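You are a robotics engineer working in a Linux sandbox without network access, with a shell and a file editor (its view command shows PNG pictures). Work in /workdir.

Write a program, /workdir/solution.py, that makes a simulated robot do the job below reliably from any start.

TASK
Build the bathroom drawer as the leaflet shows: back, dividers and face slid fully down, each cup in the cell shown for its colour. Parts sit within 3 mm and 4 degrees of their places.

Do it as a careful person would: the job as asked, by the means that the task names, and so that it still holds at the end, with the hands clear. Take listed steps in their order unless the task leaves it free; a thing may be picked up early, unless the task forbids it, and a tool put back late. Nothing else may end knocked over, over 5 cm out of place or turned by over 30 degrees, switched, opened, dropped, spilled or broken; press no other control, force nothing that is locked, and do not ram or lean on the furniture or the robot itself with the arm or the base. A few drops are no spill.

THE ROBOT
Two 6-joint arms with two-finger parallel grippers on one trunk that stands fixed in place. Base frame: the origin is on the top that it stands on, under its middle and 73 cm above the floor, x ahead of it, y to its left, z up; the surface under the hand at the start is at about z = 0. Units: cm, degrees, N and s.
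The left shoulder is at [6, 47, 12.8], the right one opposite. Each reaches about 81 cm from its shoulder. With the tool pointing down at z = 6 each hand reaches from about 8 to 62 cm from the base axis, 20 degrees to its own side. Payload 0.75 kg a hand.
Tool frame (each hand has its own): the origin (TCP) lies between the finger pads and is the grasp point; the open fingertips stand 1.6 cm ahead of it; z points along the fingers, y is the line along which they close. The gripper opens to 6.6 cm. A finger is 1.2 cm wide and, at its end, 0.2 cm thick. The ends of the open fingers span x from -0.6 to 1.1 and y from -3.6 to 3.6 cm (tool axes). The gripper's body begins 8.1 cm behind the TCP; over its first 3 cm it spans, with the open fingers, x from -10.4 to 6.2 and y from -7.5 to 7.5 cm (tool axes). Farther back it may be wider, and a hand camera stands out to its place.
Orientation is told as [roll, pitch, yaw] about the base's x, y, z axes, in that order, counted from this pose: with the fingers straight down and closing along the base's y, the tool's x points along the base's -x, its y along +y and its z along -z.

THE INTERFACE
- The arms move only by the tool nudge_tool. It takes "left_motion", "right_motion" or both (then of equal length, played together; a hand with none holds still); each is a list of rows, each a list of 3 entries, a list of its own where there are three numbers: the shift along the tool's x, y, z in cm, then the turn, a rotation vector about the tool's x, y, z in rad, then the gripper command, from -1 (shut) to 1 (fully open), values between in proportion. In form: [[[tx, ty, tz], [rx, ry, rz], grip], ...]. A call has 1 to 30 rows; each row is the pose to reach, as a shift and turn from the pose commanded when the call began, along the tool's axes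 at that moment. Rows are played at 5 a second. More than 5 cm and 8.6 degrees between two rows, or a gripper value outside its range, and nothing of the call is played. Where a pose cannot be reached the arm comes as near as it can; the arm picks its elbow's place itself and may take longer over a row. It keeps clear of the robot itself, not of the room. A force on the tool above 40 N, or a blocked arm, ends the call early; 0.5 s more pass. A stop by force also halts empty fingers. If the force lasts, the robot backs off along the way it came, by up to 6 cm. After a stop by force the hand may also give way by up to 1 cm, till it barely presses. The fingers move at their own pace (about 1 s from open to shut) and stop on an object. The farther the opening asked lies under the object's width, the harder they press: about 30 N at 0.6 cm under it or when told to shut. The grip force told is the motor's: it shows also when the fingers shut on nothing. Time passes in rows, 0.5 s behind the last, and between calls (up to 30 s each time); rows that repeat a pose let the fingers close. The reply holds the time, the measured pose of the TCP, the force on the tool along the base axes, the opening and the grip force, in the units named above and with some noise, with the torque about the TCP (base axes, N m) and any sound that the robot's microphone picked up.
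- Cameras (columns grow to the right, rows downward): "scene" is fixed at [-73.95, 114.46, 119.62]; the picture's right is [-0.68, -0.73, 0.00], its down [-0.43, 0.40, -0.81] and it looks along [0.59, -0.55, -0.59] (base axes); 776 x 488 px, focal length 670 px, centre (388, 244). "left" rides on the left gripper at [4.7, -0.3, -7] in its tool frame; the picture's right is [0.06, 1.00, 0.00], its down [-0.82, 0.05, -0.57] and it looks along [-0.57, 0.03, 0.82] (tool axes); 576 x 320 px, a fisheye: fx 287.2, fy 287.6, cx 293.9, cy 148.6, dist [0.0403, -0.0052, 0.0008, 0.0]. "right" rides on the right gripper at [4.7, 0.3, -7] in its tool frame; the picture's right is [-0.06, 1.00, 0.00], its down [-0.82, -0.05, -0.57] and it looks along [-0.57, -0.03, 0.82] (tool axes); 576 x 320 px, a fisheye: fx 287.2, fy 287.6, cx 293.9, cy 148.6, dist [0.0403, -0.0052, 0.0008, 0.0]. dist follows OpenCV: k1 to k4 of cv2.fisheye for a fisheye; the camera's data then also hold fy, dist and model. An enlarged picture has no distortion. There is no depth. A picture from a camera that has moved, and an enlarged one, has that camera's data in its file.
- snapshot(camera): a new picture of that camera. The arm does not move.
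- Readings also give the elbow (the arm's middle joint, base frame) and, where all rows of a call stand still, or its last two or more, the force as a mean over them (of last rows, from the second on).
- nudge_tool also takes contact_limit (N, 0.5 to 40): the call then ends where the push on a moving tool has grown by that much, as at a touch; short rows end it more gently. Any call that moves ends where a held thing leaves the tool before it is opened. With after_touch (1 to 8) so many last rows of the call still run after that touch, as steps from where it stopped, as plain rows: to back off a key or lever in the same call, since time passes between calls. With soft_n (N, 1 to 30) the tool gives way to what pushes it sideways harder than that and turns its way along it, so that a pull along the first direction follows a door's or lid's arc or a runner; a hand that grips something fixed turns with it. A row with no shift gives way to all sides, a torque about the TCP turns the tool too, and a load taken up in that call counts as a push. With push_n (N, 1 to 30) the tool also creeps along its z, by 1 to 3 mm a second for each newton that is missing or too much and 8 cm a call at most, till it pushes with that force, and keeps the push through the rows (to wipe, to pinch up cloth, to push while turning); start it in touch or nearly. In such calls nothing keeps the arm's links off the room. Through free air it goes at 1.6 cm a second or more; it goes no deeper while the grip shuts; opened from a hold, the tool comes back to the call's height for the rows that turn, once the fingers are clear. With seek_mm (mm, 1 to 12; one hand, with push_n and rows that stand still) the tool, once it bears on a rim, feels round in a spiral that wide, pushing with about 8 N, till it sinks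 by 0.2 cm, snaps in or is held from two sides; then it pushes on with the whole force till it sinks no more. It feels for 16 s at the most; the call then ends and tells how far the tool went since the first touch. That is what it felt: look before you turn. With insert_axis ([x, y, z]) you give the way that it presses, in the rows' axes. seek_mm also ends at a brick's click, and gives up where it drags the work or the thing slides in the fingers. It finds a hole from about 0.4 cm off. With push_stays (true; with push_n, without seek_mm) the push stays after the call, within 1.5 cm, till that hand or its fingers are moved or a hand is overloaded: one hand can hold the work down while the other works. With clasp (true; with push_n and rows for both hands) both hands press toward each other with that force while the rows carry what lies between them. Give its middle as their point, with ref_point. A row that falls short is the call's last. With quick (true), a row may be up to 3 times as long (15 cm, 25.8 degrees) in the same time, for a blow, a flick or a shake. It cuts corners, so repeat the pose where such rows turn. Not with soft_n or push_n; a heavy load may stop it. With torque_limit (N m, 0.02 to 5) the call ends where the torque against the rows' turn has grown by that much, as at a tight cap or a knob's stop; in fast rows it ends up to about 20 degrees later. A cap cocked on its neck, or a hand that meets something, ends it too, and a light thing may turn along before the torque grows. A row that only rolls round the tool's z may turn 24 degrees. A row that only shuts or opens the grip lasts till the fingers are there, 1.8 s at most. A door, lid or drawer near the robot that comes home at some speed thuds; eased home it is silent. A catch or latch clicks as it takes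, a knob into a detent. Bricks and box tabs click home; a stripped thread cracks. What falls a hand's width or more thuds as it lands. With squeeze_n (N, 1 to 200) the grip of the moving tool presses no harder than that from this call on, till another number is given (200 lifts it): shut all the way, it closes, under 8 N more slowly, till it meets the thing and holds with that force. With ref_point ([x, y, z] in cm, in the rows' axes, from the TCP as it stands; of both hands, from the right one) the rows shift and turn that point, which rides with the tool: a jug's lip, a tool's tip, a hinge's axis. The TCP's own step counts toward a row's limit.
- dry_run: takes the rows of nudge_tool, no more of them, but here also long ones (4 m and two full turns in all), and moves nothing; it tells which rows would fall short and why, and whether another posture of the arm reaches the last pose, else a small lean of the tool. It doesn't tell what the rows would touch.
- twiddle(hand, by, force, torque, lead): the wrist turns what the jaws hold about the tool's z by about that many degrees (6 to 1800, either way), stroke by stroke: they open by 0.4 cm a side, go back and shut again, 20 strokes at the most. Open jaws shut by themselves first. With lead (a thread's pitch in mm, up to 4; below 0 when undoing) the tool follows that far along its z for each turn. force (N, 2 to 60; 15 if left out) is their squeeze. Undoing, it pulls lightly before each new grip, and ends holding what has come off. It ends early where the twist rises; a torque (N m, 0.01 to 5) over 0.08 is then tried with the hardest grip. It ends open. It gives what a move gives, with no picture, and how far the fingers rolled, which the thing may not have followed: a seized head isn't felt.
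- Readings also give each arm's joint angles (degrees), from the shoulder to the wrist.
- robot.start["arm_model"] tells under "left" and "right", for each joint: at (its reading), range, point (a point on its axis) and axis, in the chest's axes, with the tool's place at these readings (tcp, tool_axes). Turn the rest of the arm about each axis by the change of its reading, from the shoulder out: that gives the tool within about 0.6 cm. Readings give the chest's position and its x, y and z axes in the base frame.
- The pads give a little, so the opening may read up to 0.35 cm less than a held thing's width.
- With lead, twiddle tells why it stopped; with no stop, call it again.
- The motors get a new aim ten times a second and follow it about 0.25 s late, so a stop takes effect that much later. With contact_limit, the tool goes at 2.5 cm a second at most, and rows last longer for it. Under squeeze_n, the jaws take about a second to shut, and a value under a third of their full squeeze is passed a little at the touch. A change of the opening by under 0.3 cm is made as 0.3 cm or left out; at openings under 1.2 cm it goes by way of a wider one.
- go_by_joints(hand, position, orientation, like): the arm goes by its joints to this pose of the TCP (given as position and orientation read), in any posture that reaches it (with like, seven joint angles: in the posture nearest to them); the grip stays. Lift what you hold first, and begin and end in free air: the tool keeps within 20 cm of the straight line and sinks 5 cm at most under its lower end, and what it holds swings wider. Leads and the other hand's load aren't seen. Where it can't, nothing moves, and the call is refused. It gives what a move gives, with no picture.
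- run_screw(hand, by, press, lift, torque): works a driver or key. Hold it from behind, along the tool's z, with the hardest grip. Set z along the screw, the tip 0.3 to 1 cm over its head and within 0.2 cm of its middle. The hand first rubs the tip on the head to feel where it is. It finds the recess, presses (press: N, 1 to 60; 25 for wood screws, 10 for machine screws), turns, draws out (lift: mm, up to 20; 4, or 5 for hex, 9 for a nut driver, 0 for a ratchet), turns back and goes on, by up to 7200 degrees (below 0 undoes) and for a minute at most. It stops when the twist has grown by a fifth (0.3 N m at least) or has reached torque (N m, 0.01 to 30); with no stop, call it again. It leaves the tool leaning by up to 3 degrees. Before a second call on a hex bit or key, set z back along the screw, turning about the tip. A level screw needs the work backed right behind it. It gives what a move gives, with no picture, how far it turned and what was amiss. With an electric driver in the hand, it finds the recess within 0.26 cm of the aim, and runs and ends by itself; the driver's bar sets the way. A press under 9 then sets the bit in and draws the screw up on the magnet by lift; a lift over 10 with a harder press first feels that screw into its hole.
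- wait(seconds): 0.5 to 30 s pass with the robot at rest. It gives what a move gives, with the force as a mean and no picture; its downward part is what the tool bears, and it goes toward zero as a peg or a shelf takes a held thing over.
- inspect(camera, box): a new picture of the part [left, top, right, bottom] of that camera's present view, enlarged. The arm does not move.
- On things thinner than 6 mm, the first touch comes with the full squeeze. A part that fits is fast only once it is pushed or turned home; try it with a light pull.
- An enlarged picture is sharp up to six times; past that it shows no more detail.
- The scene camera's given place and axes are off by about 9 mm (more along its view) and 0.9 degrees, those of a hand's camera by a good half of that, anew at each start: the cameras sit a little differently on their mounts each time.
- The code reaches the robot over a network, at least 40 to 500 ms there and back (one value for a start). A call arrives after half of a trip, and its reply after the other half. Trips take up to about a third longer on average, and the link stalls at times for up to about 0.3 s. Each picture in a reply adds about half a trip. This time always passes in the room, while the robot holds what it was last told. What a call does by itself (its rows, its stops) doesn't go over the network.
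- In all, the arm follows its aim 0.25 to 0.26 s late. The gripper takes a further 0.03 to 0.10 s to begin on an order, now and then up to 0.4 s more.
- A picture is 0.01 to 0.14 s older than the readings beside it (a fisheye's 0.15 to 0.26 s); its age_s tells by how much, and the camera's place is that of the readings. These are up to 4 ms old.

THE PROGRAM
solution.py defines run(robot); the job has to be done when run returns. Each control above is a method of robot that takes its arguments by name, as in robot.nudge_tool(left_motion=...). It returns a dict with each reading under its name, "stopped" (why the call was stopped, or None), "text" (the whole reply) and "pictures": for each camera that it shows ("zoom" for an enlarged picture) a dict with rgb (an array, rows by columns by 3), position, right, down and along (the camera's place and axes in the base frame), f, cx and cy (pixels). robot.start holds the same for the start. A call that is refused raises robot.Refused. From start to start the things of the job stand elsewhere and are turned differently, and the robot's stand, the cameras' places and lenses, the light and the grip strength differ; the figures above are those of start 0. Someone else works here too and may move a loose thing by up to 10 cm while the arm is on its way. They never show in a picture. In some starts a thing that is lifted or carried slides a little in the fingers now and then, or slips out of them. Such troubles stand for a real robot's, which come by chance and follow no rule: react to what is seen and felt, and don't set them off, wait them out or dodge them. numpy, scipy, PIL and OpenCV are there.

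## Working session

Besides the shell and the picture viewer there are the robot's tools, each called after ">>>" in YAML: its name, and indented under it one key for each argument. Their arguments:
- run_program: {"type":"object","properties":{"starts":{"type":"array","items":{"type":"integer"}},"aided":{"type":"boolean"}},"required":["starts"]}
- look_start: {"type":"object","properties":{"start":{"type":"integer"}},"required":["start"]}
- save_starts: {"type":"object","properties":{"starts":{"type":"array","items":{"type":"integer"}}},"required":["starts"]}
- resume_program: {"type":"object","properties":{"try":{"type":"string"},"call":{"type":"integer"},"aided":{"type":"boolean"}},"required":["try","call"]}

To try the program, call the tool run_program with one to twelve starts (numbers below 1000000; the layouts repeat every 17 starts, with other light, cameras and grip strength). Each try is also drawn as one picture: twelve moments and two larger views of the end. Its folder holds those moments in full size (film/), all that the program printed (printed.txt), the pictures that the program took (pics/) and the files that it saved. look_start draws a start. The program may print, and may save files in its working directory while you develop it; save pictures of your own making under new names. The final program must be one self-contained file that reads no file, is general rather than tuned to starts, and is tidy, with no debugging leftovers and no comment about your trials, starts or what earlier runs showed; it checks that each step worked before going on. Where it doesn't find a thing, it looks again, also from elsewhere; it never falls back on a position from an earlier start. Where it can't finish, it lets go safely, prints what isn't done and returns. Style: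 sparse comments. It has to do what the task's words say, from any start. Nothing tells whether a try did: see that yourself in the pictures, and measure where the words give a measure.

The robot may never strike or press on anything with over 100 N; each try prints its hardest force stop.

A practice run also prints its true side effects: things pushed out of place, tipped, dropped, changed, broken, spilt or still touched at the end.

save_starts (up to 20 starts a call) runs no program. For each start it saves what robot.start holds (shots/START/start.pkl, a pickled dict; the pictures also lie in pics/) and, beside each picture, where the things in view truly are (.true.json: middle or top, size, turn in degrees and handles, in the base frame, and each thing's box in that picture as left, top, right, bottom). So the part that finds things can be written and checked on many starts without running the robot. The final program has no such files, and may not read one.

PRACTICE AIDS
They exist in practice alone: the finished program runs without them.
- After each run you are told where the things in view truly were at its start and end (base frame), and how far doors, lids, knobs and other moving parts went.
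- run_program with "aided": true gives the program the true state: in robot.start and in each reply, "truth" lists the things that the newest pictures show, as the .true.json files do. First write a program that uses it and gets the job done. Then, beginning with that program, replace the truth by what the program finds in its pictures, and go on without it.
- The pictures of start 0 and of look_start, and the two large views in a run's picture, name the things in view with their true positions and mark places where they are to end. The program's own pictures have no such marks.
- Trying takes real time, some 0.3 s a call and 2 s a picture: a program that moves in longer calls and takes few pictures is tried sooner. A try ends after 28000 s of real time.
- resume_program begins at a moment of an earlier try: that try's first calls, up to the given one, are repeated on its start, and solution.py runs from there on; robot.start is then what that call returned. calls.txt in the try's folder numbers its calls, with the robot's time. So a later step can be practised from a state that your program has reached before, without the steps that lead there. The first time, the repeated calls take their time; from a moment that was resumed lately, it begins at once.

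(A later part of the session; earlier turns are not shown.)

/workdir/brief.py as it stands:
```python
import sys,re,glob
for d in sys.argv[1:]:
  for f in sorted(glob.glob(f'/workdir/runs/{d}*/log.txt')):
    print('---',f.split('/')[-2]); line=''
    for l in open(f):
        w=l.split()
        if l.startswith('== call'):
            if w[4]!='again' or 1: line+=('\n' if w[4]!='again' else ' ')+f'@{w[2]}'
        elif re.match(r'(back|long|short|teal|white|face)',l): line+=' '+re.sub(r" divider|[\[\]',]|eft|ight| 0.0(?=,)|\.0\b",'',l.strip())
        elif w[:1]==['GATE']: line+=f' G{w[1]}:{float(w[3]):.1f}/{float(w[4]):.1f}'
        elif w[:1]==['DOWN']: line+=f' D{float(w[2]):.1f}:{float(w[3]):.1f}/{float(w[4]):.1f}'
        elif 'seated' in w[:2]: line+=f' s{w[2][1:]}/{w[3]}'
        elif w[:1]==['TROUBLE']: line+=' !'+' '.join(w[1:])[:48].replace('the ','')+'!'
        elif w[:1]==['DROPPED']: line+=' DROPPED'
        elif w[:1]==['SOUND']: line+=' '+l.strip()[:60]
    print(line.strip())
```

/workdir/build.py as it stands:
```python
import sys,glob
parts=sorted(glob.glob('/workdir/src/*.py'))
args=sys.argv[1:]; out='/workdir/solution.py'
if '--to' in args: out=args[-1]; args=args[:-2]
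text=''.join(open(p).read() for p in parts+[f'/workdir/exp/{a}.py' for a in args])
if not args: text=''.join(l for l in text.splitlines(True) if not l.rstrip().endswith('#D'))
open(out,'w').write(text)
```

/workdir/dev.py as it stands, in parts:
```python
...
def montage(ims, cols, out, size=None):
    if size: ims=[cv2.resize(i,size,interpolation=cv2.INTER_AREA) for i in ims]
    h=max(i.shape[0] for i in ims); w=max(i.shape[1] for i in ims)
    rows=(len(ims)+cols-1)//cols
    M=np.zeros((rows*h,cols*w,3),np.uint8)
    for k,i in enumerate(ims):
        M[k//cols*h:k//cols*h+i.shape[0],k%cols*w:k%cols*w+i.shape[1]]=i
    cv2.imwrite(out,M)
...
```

```bash
cd /workdir && cat > show.py <<'E'
import sys,re
run,a,b=sys.argv[1],int(sys.argv[2]),int(sys.argv[3]); on=False
for l in open(f'/workdir/runs/{run}/log.txt'):
    m=re.match(r'== call (\d+)',l)
    if m: on=a<=int(m.group(1))<b
    if on and 'settle' not in l:
        l=re.sub(r' \([-+][0-9.]+\)|measure |shell \[[-0-9. ]{11,14}mm[^]]*\] |\(the readings.*|; the commanded.*','',l.rstrip()); l=re.sub(r'-0\.0\b','0',l).replace('0.0 ','0 ').replace('refit ','')
        if not ('TROUBLE' in l and 'stopped in' in l): print(l[:150])
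E
grep -n "== call" runs/024_start60/log.txt | tr '\n' ' ' | sed 's/== call//g; s/t=[0-9.]*//g'; echo; python brief.py 024_start60 | cut -c1-260 | tail -8
```

```text
1: 49  surveyed 13: 72  back 31: 121  long divider 52: 177  long divider 79: 253  again 92: 289  short divider 113: 343  short divider 134: 400  short divider 156: 453  teal cup 175: 530  teal cup 191: 605  white cup 215: 675  again 246: 742  again 262: 796  again 279: 831  again 283: 841  again 286: 851  again 290: 855  again 318: 909  again 321: 923  again 366: 1016  again 370: 1019  again 381: 1294  again 
@121 long 0.4 (r -1.6 3.6 0) G6.4:5.6/5.7 G5.8:5.0/5.1 D0.0:0.2/0.3 s.86/0.02
@177 long 0.6 (r -1.6 3.6 12) G6.4:6.0/6.1 G6.4:6.1/6.1 G6.4:5.8/6.2 G6.4:5.5/6.1 !long divider keeps catching! @253 long 0.3 (r -1.4 3.6 10) G6.4:5.7/5.8 G5.8:5.0/5.0 D0.0:0.1/0.2 s.85/0.00
@289 short 0 (l 0 3.6 0) G6.4:5.7/5.7 G2.2:1.5/1.5 D0.0:0.2/0.2 s.77/-0.01
@343 short 0.1 (l 0 3.6 0) G6.4:5.6/5.7 G2.2:1.2/1.4 D0.0:0.2/0.2 s.85/0.06
@400 short 0 (l 0 3.6 0) G6.4:5.7/5.8 G2.2:1.5/1.5 D0.0:0.2/0.2 s.79/-0.00
@453 teal cup 1.6 (l -0.2 6.5 12) G4.5:3.7/3.7 D0.0:0.2/0.2 s.54/-0.03
@530 teal cup 1.7 (l -0 -0.2 5.9 12) G4.5:3.7/3.7 D0.6:0.0/0.0 s.59/-0.05
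@605 white cup 0.9 (l 0 6 0) G4.5:3.5/3.6 D0.6:0.4/0.4 s.39/-0.05 s.71/0.25 !cup is not in its seat! @675 white cup 1 (l 0 6 0) G4.5:6.1/6.2 !left arm was stopped: stopped in row 4 (left! @742 white cup 11.6 (l -0.1 -0 1.7 5) (r 0 0.4 1.4 135) (l -0 -0.2 6.5 1
```

```bash
cd /workdir && python show.py 024_start60 605 800
```

```text
== call 605 t=1339.6 white cup
  #86 cup 0.89 0.58 0.36 0.40 0.39 0.39
  cup white -0.16 [17.6 27.9  4.2]
white cup 0.9 [('left', [0.0, 0.0, 6.0], 0)]
  #87 cup 0.86
  gripped 5.09 5.15 [0.1 0.2 0.6mm 0.1 0 0.1d] [-0.9 -0.2 -0.4]
  drawer 0.52 elsewhere 0.52 [-0.3 0.1 0.0mm 0 0 -0.0d]
  #88 0.88 0.82 0.93 0.69 slid [-2.3 -0.2 0.2mm -0.2 0.2 -0.1d] at [-11.0 -7.3 88.1mm -0.6 0.1 0.1d]
  drawer 0.5 elsewhere 0.5 [-0.5 -0.1 0.0mm 0 0 0.0d]
  #89 0.81 0.73 0.88 0.73 slid [0.4 0 -0.7mm 0.1 0.2 0.1d] at [0.8 -0.7 48.6mm 0.1 -0.2 -0.2d]
  drawer 0.53 elsewhere 0.53 [0 0.2 0.0mm 0 0 0.1d]
  #90 0.87 0.83 0.90 0.71 slid [-0.1 0.2 0.1mm -0.1 -0.3 -0.1d] at [-0.6 -1.1 35.8mm -0.2 0.4 0.1d]
  GATE 4.5 0 3.55 3.6 [ 0.1  2.3 -0.8]
  drawer 0.52 elsewhere 0.52 [0.1 0.2 0.0mm 0 0 0.0d]
  #91 0.92 0.92 0.92 0.73 slid [-0.1 0 -0.1mm -0.1 0 -0.1d] at [-0.1 1.6 10.1mm 0.3 -0.2 0.2d]
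  DOWN 0 0.6 0.39 0.43 [ 0.5 -1.8  0. ]
  #92 seated 0.39 -0.05 [-0.1 -0.1 -1.1mm -1.2 0.2 0.4d]
  drawer 0.51 elsewhere 0.52 [-1.0 0.8 0.0mm 0 0 -0.2d]
  #93 seated 0.71 0.25 [0.1 1.6 2.1mm 0.2 0.7 0.3d]
  TROUBLE the cup is not in its seat
== call 675 t=1491.8 again
  #94 cup 0.97 0.61 0.46 0.42 0.42 0.47
  cup white -0.15 [35.7 40.9  4.3]
white cup 1.0 [('left', [0.0, 0.0, 6.0], 0)]
  #95 cup 0.87
  gripped 5.11 5.15 [-0.4 -0.3 -0.3mm 0 -0.1 0.2d] [-1.7  0.8  0.2]
  drawer 0.53 elsewhere 0.53 [0.7 -0.4 -0.0mm 0 0 0.0d]
  #96 0.68 0.71 0.65 0.67 slid [-0.3 -0.5 0.5mm -0.8 0.7 -0.3d] at [6.4 5.4 86.3mm -0.6 -0.6 0.2d]
  drawer 0.54 elsewhere 0.54 [0.3 -0.2 -0.0mm 0 0 0.2d]
  #97 0.69 0.81 0.58 0.69 slid [0.1 -0.4 -8.5mm 0.4 0.6 0.2d] at [1.1 -2.1 61.0mm -0.5 -0.5 -0.1d]
  drawer 0.55 elsewhere 0.55 [-0.1 0 -0.0mm 0 0 0.1d]
  #98 0.73 0.76 0.70 0.69 slid [0 0.3 -15.8mm -0.9 0.7 -0.1d] at [0.9 -0.4 61.5mm -0.6 -0.8 0.1d]
  #99 0.74 0.69 0.80 0.72 slid [-0.1 -0.3 -14.3mm -0.1 0.8 -0.1d] at [0.5 0 61.5mm 0.1 -0.9 0.2d]
  drawer 0.55 elsewhere 0.55 [-0.1 0.1 -0.0mm 0 0 0.1d]
  #100 0.73 0.66 0.83 0.72 slid [0.2 0.4 -4.0mm 1.0 1.2 -0.0d] at [0 -2.0 61.4mm -0.8 -0.9 0.0d]
  GATE 4.5 0 6.07 6.22 [-2.   8.1 20.4]
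  #101 0.75 0.68 0.86 0.72 slid [-0.1 -0.1 -0.1mm 0.6 0.8 0.1d] at [0.2 -1.5 61.6mm -0.6 -0.5 0.1d]
  #102 0.82 0.87 0.71 0.73 slid [-1.0 -0.5 -0.1mm 0.2 0.6 0.1d] at [-0.8 -1.4 62.0mm -1.2 -0.2 0.1d]
  STOP 741 nudge_tool stopped in row 4 (left hand): the force on the tool passed its limit at 41 N 
== call 742 t=1669.9 again
white cup 11.6 [('left', [-0.1, 0, 1.7], 5), ('right', [0.0, 0.4, 1.4], 135), ('left', [0, -0.2, 6.5], 12)]
  #103 0.82 0.91 0.68 0.22 slid [-2.3 -0.7 0.1mm 0.1 -0.2 -0.1d]
  #104 0.82 0.92 0.66 0.09 slid [-0.2 -0.1 0.4mm -0.2 0.1 -0.0d]
  gripped 4.92 4.949999999999999 [-0.6 2.0 -0.1mm -0.3 -0.1 -0.2d] [-1.2 -1.3  1.1]
  #105 0.63 0.81 0.36 0.39 slid [-2.8 1.6 6.9mm 0.4 -1.2 0.3d]
  #106 0.62 0.80 0.37 0.44 slid [-0.1 0.4 0.7mm 0.1 -0.1 0.1d]
  gripped 5.15 5.15 [-0.1 -0.8 -0.1mm 0 0 0.1d] [ 0.  -0.8 -0.2]
  drawer 0.35 elsewhere 0.36 [2.7 1.3 -0.0mm 0 0 0.9d]
  #107 drawer moved
  TROUBLE the drawer has been moved
== call 796 t=1795.0 again
white cup 1.9 [('left', [0, -0.3, 6.5], 12)]
  drawer 0.51 elsewhere 0.51 [1.3 -0.2 0.0mm 0 0 0.1d]
  #108 0.68 0.95 0.41 0.63 slid [2.2 1.0 1.3mm -0.4 -0.3 0.2d] at [6.8 -9.8 87.4mm 0.4 0.6 -0.2d]
  drawer 0.53 elsewhere 0.53 [1.4 -0.7 0.0mm 0 0 0.0d]
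  #109 0.64 0.66 0.62 0.68 slid [-2.2 -0.2 -6.6mm 0.9 2.6 -0.5d] at [-0.2 -2.2 60.2mm -2.4 -0.3 0.2d]
  drawer 0.48 elsewhere 0.48 [1.1 -0.5 0.0mm 0 0 -0.0d]
  #110 0.62 0.54 0.71 0.68 slid [-2.7 0.3 -13.2mm -0.2 1.1 0.1d] at [-0.6 -0.9 60.1mm -1.0 0.1 0.0d]
  drawer 0.53 elsewhere 0.53 [1.2 -0.5 0.0mm 0 0 -0.0d]
  #111 0.37 0.13 0.54 0.68 slid [0.2 0.2 -0.8mm -0.3 -0.2 0.4d] at [1.8 0.4 44.7mm -0.1 -0.1 -0.4d]
  TROUBLE the cup does not show in the hand
```

```bash
cd /workdir && python - <<'E'
import sys; sys.path[:0]=['/workdir']
from dev import *
I=lambda n: cv2.imread(f'/workdir/runs/024_start60/d/{n:03d}.jpg')
a=np.hstack([I(92),I(93)]); montage([a,I(107)],1,'/workdir/view/m.jpg')
E
python show.py 024_start49 0 9999 | grep -B6 -A8 "not in the fingers"; grep -n "== call" runs/024_start54/log.txt | tail -9 | tr '\n' ' '
```

```text
== call 623 t=1297.7 white cup
  #81 cup 0.97 0.58 0.39 0.37 0.39 0.41
  cup white -0.07 [41.1 34.9  4.3]
white cup 0.9 [('left', [0.0, 0.0, 6.0], 0)]
  #82 cup 0.84
  gripped 0.06 5.15 [0.5 0.5 -0.1mm -0.2 0 0.1d] [-0.9  0.4 -1.1]
  TROUBLE the cup is not in the fingers
== call 638 t=1337.7 again
  #83 cup 0.14 0.30 0.39 0.38 0.30 0.25
  #84 cup 0.93 0.57 0.38 0.49 0.59 0.48
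  cup white -0.09 [32.3 34.   4.3]
  #85 cup 0.97 0.64 0.38 0.45 0.38 0.45
  cup white -0.07 [32.3 34.   4.3]
white cup 0.9 [('left', [0.0, 0.0, 6.0], 0)]
  #86 cup 0.90
114:== call 418 t=1070.2 short divider 134:== call 472 t=1222.4 teal cup 152:== call 524 t=1346.7 teal cup 172:== call 582 t=1476.9 white cup 189:== call 661 t=1624.3 white cup 199:== call 712 t=1691.9 again 205:== call 784 t=1746.0 again 232:== call 918 t=1966.8 face 256:== call 994 t=2178.4 last look 
```

View /workdir/view/m.jpg

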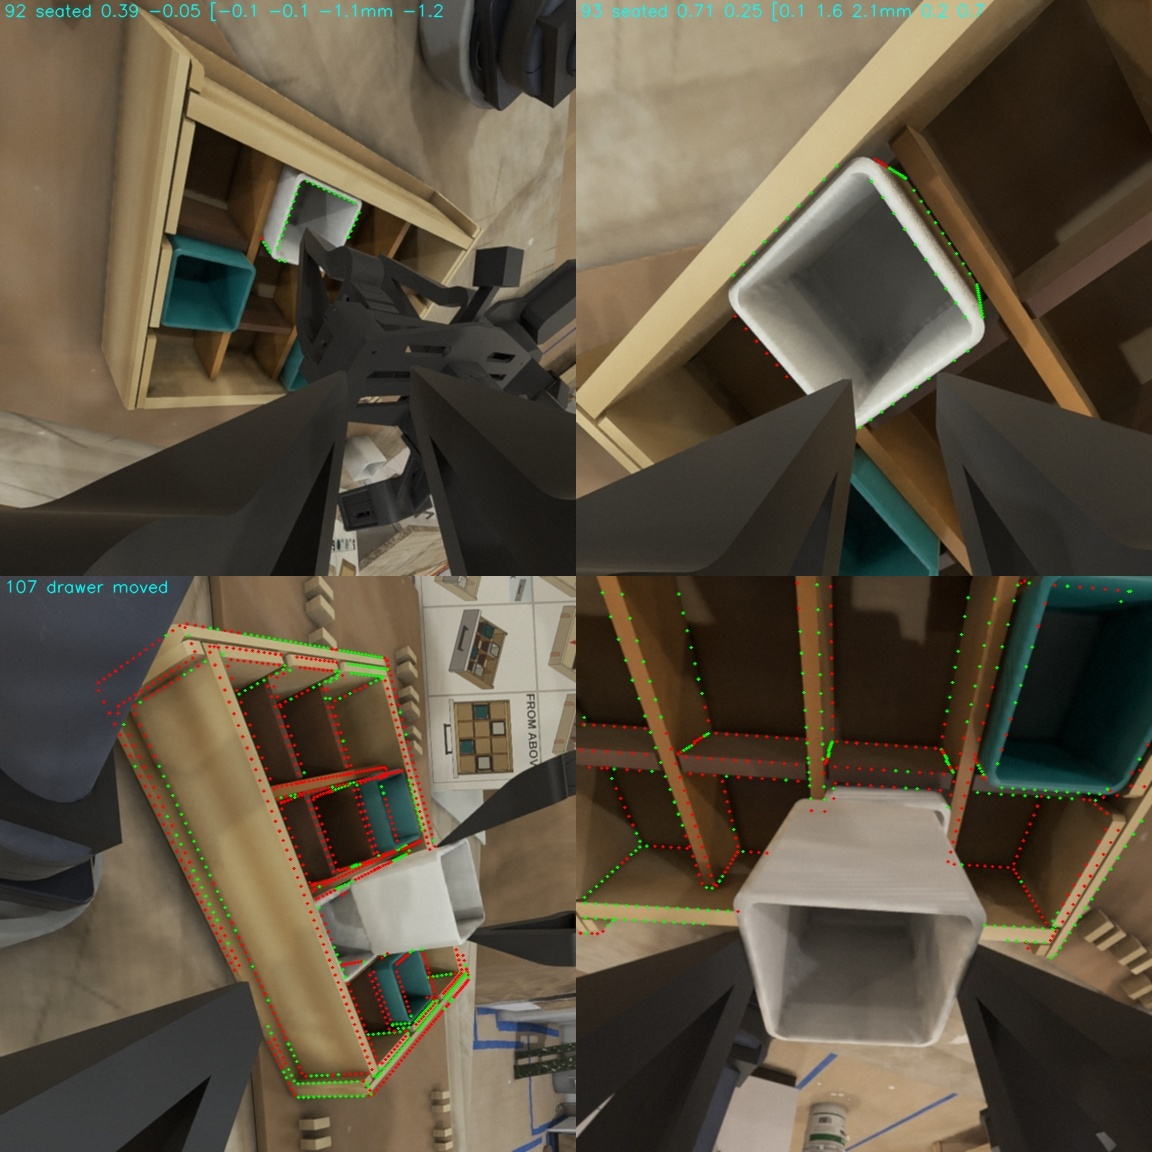

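```bash
cd /workdir && wc -l src/*.py && cat src/j_job.py
```

```text
   157 src/a_geom.py
   362 src/b_vision.py
   138 src/c_parts.py
   302 src/d_arm.py
   165 src/e_plan.py
   224 src/f_scene.py
   269 src/g_grasp.py
   226 src/h_find.py
   266 src/i_handle.py
   211 src/j_job.py
  2320 total


# ---------------------------------------------------------------- building the drawer

class Job(Handler):
    drawer_lost = False

    def goals(self):
        rim, throat = (RIM - FLOOR, 5.7), (5.8, 5.0)
        goals = [Goal("back", BACK, (0, BACK_ROW, FLOOR), (0, 180), [rim, throat])]
        goals += [Goal("long divider", LONG, (0, y, FLOOR), (0, 180), [rim, throat]) for y in LONG_ROWS[::-1]]
        goals += [Goal("short divider", SHORT, (x, MIDDLE_ROW, FLOOR), (90, 270), [rim, (2.2, 1.4)]) for x in (0, -PITCH, PITCH)]
        for (column, row), colour in sorted(self.pattern.items(), key=lambda c: -abs(c[0][0] - 1.5) - abs(c[0][1] - 1)):
            goals.append(Goal(colour + " cup", CUP, cell_middle(column, row), range(0, 360, 90), [(4.5, 3.7)], colour))
        return goals + [Goal("face", FACE, (0, 0, 0), (0,), [(5.4, 4.0)])]

    def clutter(self, thing):
        """Everything but a thing itself and the surfaces that it can rest on."""
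        fixed = [lump(self.stands.body.solid[1:]), lump(BOARD.solid[1:], self.board.T)]
        return Room(fixed + [t for t in self.things if t not in (thing, self.board)])

    def free_spots(self, body, R, room):
        """Poses in which a body turned by R rests level and well clear of other things, the roomiest first."""
        rest, found = resting(body, R), []
        for spot in grid((10, 46), (-44, 45), 3):
            grounds = self.ground(1.3 * (apply(rest, body.corners) * (1, 1, 0)) + spot)
            T = shifted(rest, spot + grounds[0] * EZ)
            spare = room.clearance(moved_balls(shifted(T, 0.5 * EZ), body_balls(body)))
            if np.ptp(grounds) == 0 and spare > 1.5:
                found.append((min(spare, 4) - abs(spot[1]) / 15, T))
        return [T for _, T in sorted(found, key=lambda f: -f[0])]

    def relay(self, cup, firsts, lasts, room):
        """The cheapest way to stand a cup where a hand that can put it in gets hold of it."""
        firsts, lasts = cheapest(firsts), cheapest(lasts)
        best = math.inf, None, None
        for spot in self.free_spots(CUP, np.eye(3), self.clutter(cup))[:24:2]:
            for yaw in range(0, 90, 30):
                T = spot @ pose(R=rz(yaw))
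                again = min((cost + picking(arm, grip, Thing(CUP, T), room) for cost, arm, grip in lasts[:12]), default=math.inf)
                for (cost, arm, grip), quarter in itertools.product(firsts[:40], range(4)):
                    if cost + again + RELAY < best[0]:
                        there = T @ pose(R=rz(90 * quarter))
                        total = cost + setting_down(arm, grip, there, room) + again + RELAY
                        best = min(best, (total, [(arm, grip, None)], there), key=lambda b: b[0])
        return best

    def plan(self, goal, thing):
        """Cost, holds and, for a cup, a stop on the way, of the best way to bring a thing to its goal."""
        nearer = self.nearer_first(thing.middle)[0]
        if not nearer.held and np.linalg.norm(thing.middle - nearer.given.shoulder) < 25:
            self.park(nearer)
        room, holds = self.room_for(thing), list(itertools.product(self.arms, grips_of(goal.body)))
        firsts = [(0, arm, actual_grip(arm)) for arm in self.arms if arm.held] or first_holds(self.arms, thing, room)
        ways = [(cost + placing(arm, grip, goal, self.shell, room)[0], [(arm, grip, None)], None) for cost, arm, grip in firsts]
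        best = min(ways + [(math.inf, None, None)], key=lambda w: w[0])
        if best[0] > HANDOVER + 2:
            lasts = [(placing(arm, grip, goal, self.shell, room)[0], arm, grip) for arm, grip in holds]
            lasts = [hold for hold in lasts if hold[0] < math.inf]
            if goal.body is CUP:
                best = min(best, self.relay(thing, firsts, lasts, room), key=lambda w: w[0])
            cost, steps = best_chain(goal.body, firsts, lasts, room, best[0])
            best = (cost, steps, None) if steps else best
        if best[1] is None and firsts and firsts[0][1].held:
            passed_on = [(grip.cost + 2 * HANDOVER, firsts[0][1].other, grip) for grip in grips_of(goal.body) if not grip.inserts]
            best = *best_chain(goal.body, firsts, passed_on, room), None
        return best

    def loose_parts(self, goal):
        return [t for t in self.things if t.body is goal.body and t.colour == goal.colour and not t.goal]

    def lose(self, thing):
        self.things.remove(thing)
        self.missing.append(thing)

    def choose(self, goal):
        """A part for the goal, seen just now, with the plan for it."""
        for arm in self.arms:
            if arm.held:
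                return arm.held, self.plan(goal, arm.held)
        for _ in range(4):
            while self.missing:
                thing = self.missing.pop()
                self.seek(thing.body, thing.name, thing.middle * (1, 1, 0) + 3 * EZ)
            if not self.loose_parts(goal):
                self.seek(goal.body, goal.name, self.shell.middle)
            plans = sorted(((t, self.plan(goal, t)) for t in self.loose_parts(goal)), key=lambda p: p[1][0])
            if not plans:
                break
            thing, before = plans[0][0], plans[0][0].T
            if not self.examine(thing):
                self.lose(thing)
            elif thing in self.loose_parts(goal):
                far, angle = gap(before, thing.T)
                return (thing, self.plan(goal, thing)) if far > 0.3 or angle > 2 else plans[0]
        raise Trouble(f"no {goal.name} was found")

    def advance(self, goal):
        """Brings a part to its goal, or to a stop on the way there."""
        if self.drawer_lost:
            self.find_drawer()
        thing, (cost, steps, stop) = self.choose(goal)
        if cost == math.inf:
            raise NoWay(f"no way was found to bring the {goal.name} to its place")
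        print(goal.name, round(cost, 1), [(a.side, g.T[:3, 3].round(1).tolist(), round(180 - tilt_of(g.T))) + (f'sk{g.skew}',) * bool(g.skew) for a, g, _ in steps], "" if stop is None else stop[:3, 3])  #D
        arm, grip, _ = steps[0]
        if not arm.held:
            self.pick(arm, grip, thing)
        for arm, grip, meeting_pose in steps[1:]:
            self.hand_over(arm.other, grip, meeting_pose)
        if stop is not None:
            self.set_down(arm, stop)
        elif arm.grip.inserts:
            self.put_in(arm, goal)

    def recover(self):
        """Notes what has been dropped and brings both hands into free air."""
        self.left.call("wait", seconds=1.0)
        for arm in self.arms:
            if arm.held and arm.width < arm.grip.width - 0.45:
                print("  DROPPED", arm.held.name, arm.held.middle)  #D
                if arm.other.held is not arm.held:
                    self.lose(arm.held)
                arm.held = None
        for arm in sorted(self.arms, key=lambda a: bool(a.held)):
            if not arm.held and arm.opening == 0:
                arm.set_grip(arm.grip.opening)
            if Room(self.obstacles(arm)).clearance(arm_balls(arm, arm.q, carried_balls(arm))) < 1.0:
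                if arm.held:
                    self.lift(arm, True)
                else:
                    arm.move(backed(arm.tool, 4))

    def is_done(self, goal):
        return any(t.goal and t.goal.key == goal.key for t in self.things)

    def fit_part(self, goal):
        trouble, self.eyes, self.left.setbacks, self.right.setbacks = None, [], [], []
        for _ in range(12):
            try:
                if trouble:
                    self.recover()
                trouble = None
                self.advance(goal)
            except Trouble as new:
                print("  TROUBLE", new)  #D
                trouble = new
            if self.is_done(goal):
                return
            checkpoint(self, "again")  #D
        raise trouble or Trouble(f"the {goal.name} could not be brought to its place")

    def standing_proud(self):
        """The parts that two last looks at the drawer and then a close one all show over their seats."""
        views, proud = self.view_spot(self.shell.middle, 2, (50, 70)), []
        for part in self.drawer[1:]:
            seat = inv(self.shell.T) @ part.T
            with contextlib.suppress(Trouble):
                if views and all(self.off_seat(part, seat, view) > 0.4 for view in views):
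                    part.T = self.shell.T @ seat
                    proud += [part.name] * bool(self.off_seat(part, seat, self.view_thing(part)) > 0.3)
            part.T = self.shell.T @ seat
        return proud

    def put_aside(self, arm):
        """Lets go of a part on a free spot, or else on what is under it."""
        part, grip = arm.held, actual_grip(arm)
        room, turns = self.room_for(part), [rz(a) @ R for R in (np.eye(3), part.T[:3, :3]) for a in range(0, 360, 45)]
        spots = (T for R in turns for T in self.free_spots(part.body, R, self.clutter(part))[:20])
        spot = next((T for T in spots if setting_down(arm, grip, T, room) < math.inf), None)
        with contextlib.suppress(Trouble):
            if spot is not None:
                self.go(arm, arm.linkage.ik(shifted(spot, 4 * EZ) @ grip.T))
            corners = apply(part.T, part.body.corners)
            arm.move(shifted(arm.tool, (self.ground(corners) - corners[:, 2]).max() * EZ), 0.3, contact_limit=5)
        self.let_go(arm, grip.opening)

    def finish(self):
        with contextlib.suppress(Trouble):
            self.recover()
        for arm in sorted(self.arms, key=lambda a: not a.held):
            with contextlib.suppress(Trouble):
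                if arm.held:
                    self.put_aside(arm)
            with contextlib.suppress(Trouble):
                self.park(arm)

    def build(self):
        """Fits the parts in the leaflet's order; returns what is not done."""
        goals = self.goals()
        for k, goal in enumerate(goals):
            if self.is_done(goal):  #D
                continue  #D
            checkpoint(self, goal.name)  #D
            try:
                self.fit_part(goal)
            except Trouble as trouble:
                return f"{', '.join(g.name for g in goals[k:])} ({trouble})"
        checkpoint(self, "last look")  #D
        return ", ".join(f"{name} is not fully down" for name in self.standing_proud())


def run(robot):
    job = Job(robot)
    try:
        job.take_stock()
        undone = job.build()
    except Trouble as trouble:
        undone = f"the drawer ({trouble})"
    job.finish()
    print(f"Not done: {undone}" if undone else "The drawer is built.")
```

```bash
cd /workdir && cat src/i_handle.py
```

```text
# ---------------------------------------------------------------- handling parts

def squared(grip, in_hand):
    """A part's pose in the hand once the pads have centred it and turned it flat between them."""
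    D = in_hand @ grip.T
    return pose(D[:3, 3] * (1, 0, 1), ry(deg(math.atan2(D[0, 2], D[2, 2])))) @ inv(grip.T)


def actual_grip(arm):
    grip = copy.copy(arm.grip)
    grip.T, grip.kind, grip.skew, grip.spare = inv(arm.in_hand), None, 0, 0.04
    return grip


def corner_offsets(thing, T):
    """How far a thing's corners lie from where they would in the pose T, along that pose's axes."""
    return apply(inv(T) @ thing.T, thing.body.corners) - thing.body.corners


class Handler(Finder):
    @property
    def drawer(self):
        return [self.shell] + [t for t in self.things if t.goal]

    def room_for(self, thing):
        return Room([self.stands] + [t for t in self.things if t is not thing])

    def place_drawer(self, T):
        motion = T @ inv(self.shell.T)
        for thing in self.drawer:
            thing.T = motion @ thing.T

    def track_drawer(self, views):
        """Fits the drawer to the pictures, also where it has been pushed aside; returns how well it fits."""
        drawer, start = self.drawer, self.shell.T
        pairs = [(v, t) for v in views for t in drawer]

        def fitted(T, shift, turn):
            self.place_drawer(T)
            return search(pairs, sliding(drawer, self.shell.middle, shift, turn), self.things, 5, 500, 2), self.shell.T

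        best = fitted(start, 0.25, 0.8)
        if best[0] < 0.55:
            turns = yaw_of(start) + np.arange(-50, 51, 4)
            guesses = self.shell_guesses(views, self.shell.middle, turns, [t for t in self.things if t not in drawer])
            other = max((fitted(T, 0.7, 2.5) for T in [start] + guesses), key=lambda f: f[0])
            print("  drawer", round(best[0], 2), "elsewhere", round(other[0], 2), delta(start, other[1]))  #D
            best = other if other[0] > best[0] + 0.08 else best
        self.place_drawer(best[1] if best[0] > 0.4 else start)
        return best[0]

    def find_drawer(self):
        for _ in range(3):
            views = self.view_spot(self.shell.middle, 2)
            if views and self.track_drawer(views) > 0.45:
                self.drawer_lost = False
                return
        raise Trouble("the drawer was not found again")

    def follow_drawer(self, views):
        before = self.shell.T
        self.drawer_lost = self.track_drawer(views) <= 0.4
        far, angle = gap(before, self.shell.T)
        if self.drawer_lost or far > 1.5 or angle > 4:
            dbg(views, self.drawer, self.things, "drawer moved")  #D
            raise Trouble("the drawer has been moved")

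    def measure(self, arm, with_drawer=True):
        """Finds by both cameras how the part sits in the hand, and where the drawer is."""
        part, drawer, others = arm.held, self.drawer * with_drawer, self.things
        views = [self.sighted(arm.other, [part] + drawer[:1]), arm.picture()]
        frees = [Free(v, v.arm.tool[:3, 3], 0.08, 0.2) for v in views]
        pairs = [(v, t) for v in views for t in [self.board] + drawer]
        before = self.shell.T, arm.in_hand  #D
        if with_drawer:
            self.follow_drawer(views)
            frees.append(sliding(drawer, self.shell.middle, 0.3, 1))
            refine(pairs, frees, others, (4, 2.5))
        start, pivot, axes, results = part.T, arm.tool[:3, 3], arm.tool[:3, :3], []
        for wide in (1, 3.5):
            part.T = start
            slip = Free(part, pivot, [0.3 * wide, 0.08, 0.3 * wide], [0.7, 3.5 * wide, 0.7], axes)
            search([(v, part) for v in views], slip, others, 6, int(1500 * wide), 3)
            results.append((fit_of(views, part, others) - 0.02 * wide, part.T, slip))
        _, part.T, slip = max(results, key=lambda r: r[0])
        refine(pairs + [(v, part) for v in views], frees + [slip], others, (4, 2.5, 2.5))
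        fit = fit_of(views, part, others, 0.5 if with_drawer else 1)
        dbg(views, [part] + drawer, others, f"measure {fit:.2f} {support(views[0], part, others)[0]:.2f} {support(views[1], part, others)[0]:.2f} ({results[0][0] - results[1][0]:+.2f}) {fit_of(views, self.shell, others):.2f} shell {delta(before[0], self.shell.T)} slid {delta(arm.tool, part.T @ inv(before[1]))}" + (f" at {delta(self.shell.T @ arm.seat, part.T)}" if with_drawer else ""))  #D
        if fit < 0.45:
            part.T = start
            raise Trouble(f"the {part.name} does not show in the hand")
        arm.in_hand = inv(arm.tool) @ part.T

    def watch(self, arm, things, poses=()):
        """Brings the other hand's camera to a good view, out of the way of this arm in the given tool poses."""
        postures = [q for q in (arm.linkage.ik(T, 0) for T in poses) if q is not None]
        swept = [t for q in postures for t in arm_things(arm, q)]
        if not self.go_to_best(arm.other, self.vantages(arm.other, things, swept)):
            raise NoWay(f"no camera can be brought to the {things[0].name}")
        self.eyes.append((arm.other.tool @ arm.other.linkage.mount)[:3, 3])

    def close_on(self, arm, grip, thing):
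        """Brings the open hand from in front of a thing into its grip and shuts it."""
        T, arm.grip = grip.on(thing), grip
        arm.move(backed(T, 3.2))
        arm.settle(backed(T, 3.2), 0.12, 2)
        if grip.opening - grip.width < 0.6:
            arm.settle(backed(T, 2.4), 0.06, 3)
            arm.ease(arm.line(T, 0.15))
        else:
            arm.move(T, 0.5, contact_limit=14)
        arm.settle(T, 0.15, 2)
        arm.set_grip(0, 12 if thing.body is CUP else 200)
        print("  gripped", arm.width, grip.width, delta(T, arm.tool), arm.force)  #D
        if not grip.width - 0.45 < arm.width < grip.width + 0.4 + 0.05 * abs(grip.skew):
            raise Trouble(f"the {thing.name} is not in the fingers")
        arm.held, arm.in_hand = thing, squared(grip, inv(arm.tool) @ thing.T)

    def let_go(self, arm, opening):
        arm.held = None
        arm.set_grip(opening)
        arm.move(backed(arm.tool, 4))

    def lift(self, arm, gently=False):
        for height in (10, 8, 6, 4, 2):
            try:
                path = arm.line(shifted(arm.tool, height * EZ), 0.3 if gently else 0.7)
            except NoWay:
                continue
            return arm.ease(path) if gently else arm.follow(path)

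    def pick(self, arm, grip, thing):
        self.park(arm.other)
        self.go(arm, arm.linkage.ik(backed(grip.on(thing), 6), 0.5), 1.5)
        arm.set_grip(grip.opening)
        before = thing.T
        fit = self.refit([self.sighted(arm, [thing])], thing, 0.15, 0.7)
        if fit < (0.35 if gap(before, thing.T)[0] < 0.3 else 0.45):
            thing.T = before
            arm.setbacks.append(arm.q)
            raise Trouble(f"the {thing.name} is not where it was")
        self.close_on(arm, grip, thing)
        self.lift(arm)

    def hand_over(self, giver, grip, meeting_pose):
        taker, part = giver.other, giver.held
        self.go(giver, giver.linkage.ik(meeting_pose @ inv(giver.in_hand), 1))
        self.watch(giver, [part])
        self.measure(giver, False)
        if gap(part.T, meeting_pose)[0] > 0.4:
            giver.move(meeting_pose @ inv(giver.in_hand))
            self.measure(giver, False)
        if hands_apart(part.body, actual_grip(giver))[grip] < 0.5:
            raise Trouble(f"the {part.name} has slid in the fingers")
        taker.set_grip(grip.opening)
        self.go(taker, taker.linkage.ik(backed(part.T @ grip.T, 6), 1), 1.5)
        self.close_on(taker, grip, part)
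        self.let_go(giver, giver.grip.opening)
        with contextlib.suppress(NoWay):
            self.park(giver)

    def set_down(self, arm, T):
        part = arm.held
        self.go(arm, arm.linkage.ik(shifted(T, 3 * EZ) @ inv(arm.in_hand), 0.5))
        self.watch(arm, [part], [T @ inv(arm.in_hand), backed(T @ inv(arm.in_hand), 4)])
        self.measure(arm, False)
        arm.move(shifted(T, 0.15 * EZ) @ inv(arm.in_hand), 0.4)
        self.let_go(arm, arm.grip.opening)
        part.T = T

    def align(self, arm, target):
        """Holds the part at a pose in the drawer's frame."""
        for _ in range(3):
            if np.abs(corner_offsets(arm.held, self.shell.T @ target)).max() < 0.2:
                break
            T = self.shell.T @ target @ inv(arm.in_hand)
            if target[2, 3] > RIM or arm.held.body is CUP:
                arm.move(T, 0.5)
                arm.settle(T, 0.08, 2)
            else:
                arm.ease(arm.line(T, 0.2) + arm.joint_path([T]) * 4)
            self.measure(arm)

    def work_down(self, arm, seat, top, bottom, play):
        """Lowers the part slowly from one height over its seat to another while it feels from side to side."""
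        half, poses = arm.held.body.high[0], []
        for k, t in enumerate(np.linspace(0, 1, 26)):
            x, y, turn = play * min(1, 5 * (1 - t)) * np.sin(2 * math.pi * k / np.array([10, 7, 12.5]))
            y = min(y, 0.05) if arm.held.body is FACE else y
            offset = pose([0.7 * x, y, top + (bottom - top) * t], rz(deg(turn / max(half, 6))))
            poses.append(self.shell.T @ seat @ offset @ inv(arm.in_hand))
        arm.ease(arm.joint_path(poses))

    def put_in(self, arm, goal):
        part = arm.held

        def plan():
            cost, seat, release = placing(arm, actual_grip(arm), goal, self.shell, self.room_for(part))
            if cost == math.inf:
                raise NoWay(f"the {part.name} cannot be put in as it is held")
            return seat, release

        def tool_at(height):
            return self.shell.T @ shifted(seat, height * EZ) @ inv(arm.in_hand)

        def heights():
            self.measure(arm)
            return corner_offsets(part, self.shell.T @ seat)[:, 2]

        seat, release = plan()
        arm.seat = seat  #D
        hover = self.shell.T @ shifted(seat, goal.hover) @ inv(arm.in_hand)
        self.go(arm, arm.linkage.ik(hover, 0.5))
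        if part.body is FACE:
            arm.settle(hover, 0.1, 3)
        self.watch(arm, [part, self.shell], [tool_at(release), backed(tool_at(release), 4)])
        self.measure(arm)
        release = plan()[1]
        for top, bottom in goal.gates:
            for attempt in range(4):
                start = min(top + 0.3, corner_offsets(part, self.shell.T @ seat)[:, 2].max())
                if attempt or start == top + 0.3:
                    start = top + 0.3
                    self.align(arm, shifted(seat, start * EZ))
                self.work_down(arm, seat, start, bottom, (0.06 if part.body is CUP else 0.12) + 0.025 * attempt)
                h = heights()
                print("  GATE", top, attempt, h.min().round(2), h.max().round(2), arm.force)  #D
                if h.max() < (top + bottom) / 2:
                    break
                arm.ease(arm.line(tool_at(top + 0.4), 0.2))
                self.measure(arm)
            else:
                raise Trouble(f"the {part.name} keeps catching")
        for attempt in range(4):
            arm.ease(arm.line(tool_at(release + 0.1), 0.18))
            h = heights() - release
            print("  DOWN", attempt, release, h.min().round(2), h.max().round(2), arm.force)  #D
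            if h.max() < (0.9 if part.body is CUP else 0.5) and np.ptp(h) < 0.45:
                break
            arm.ease(arm.line(tool_at(release + h.mean() + 0.4), 0.1))
        else:
            raise Trouble(f"the {part.name} does not slide down")
        self.let_go(arm, parting(arm.grip))
        part.T = self.shell.T @ seat
        off = self.off_seat(part, seat, self.sighted(arm.other, [self.shell, part]))
        if not off < 0.25 and not self.off_seat(part, seat, self.view_thing(part)) < 0.25:
            raise Trouble(f"the {part.name} is not in its seat")
        part.T, part.goal = self.shell.T @ seat, goal

    def off_seat(self, part, seat, view):
        """How far a picture shows a part to stand over its seat; not a number if it does not show there."""
        drawer, others = self.drawer, self.things
        self.track_drawer([view])
        frees = [Free(view, view.arm.tool[:3, 3], 0.08, 0.2), sliding(drawer, self.shell.middle, 0.3, 1)]
        refine([(view, t) for t in [self.board] + drawer if t is not part], frees, others, (4, 2.5, 2.5))
        part.T = T = self.shell.T @ seat
        turn = 1.5 if part.body is CUP else [1.2, 2, 0.5]
        search([(view, part)], Free(part, part.middle, [0.08, 0.08, 0.6], turn, T[:3, :3]), others, 6, 1500, 3)
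        heights, fit = corner_offsets(part, T)[:, 2], fit_of([view], part, others)
        dbg([view], [part], others, f"seated {fit:.2f} {heights.max():.2f} {delta(T, part.T)}")  #D
        if fit < 0.42 or heights.min() < -0.35:
            part.T = T
            return math.nan
        return heights.max()
```

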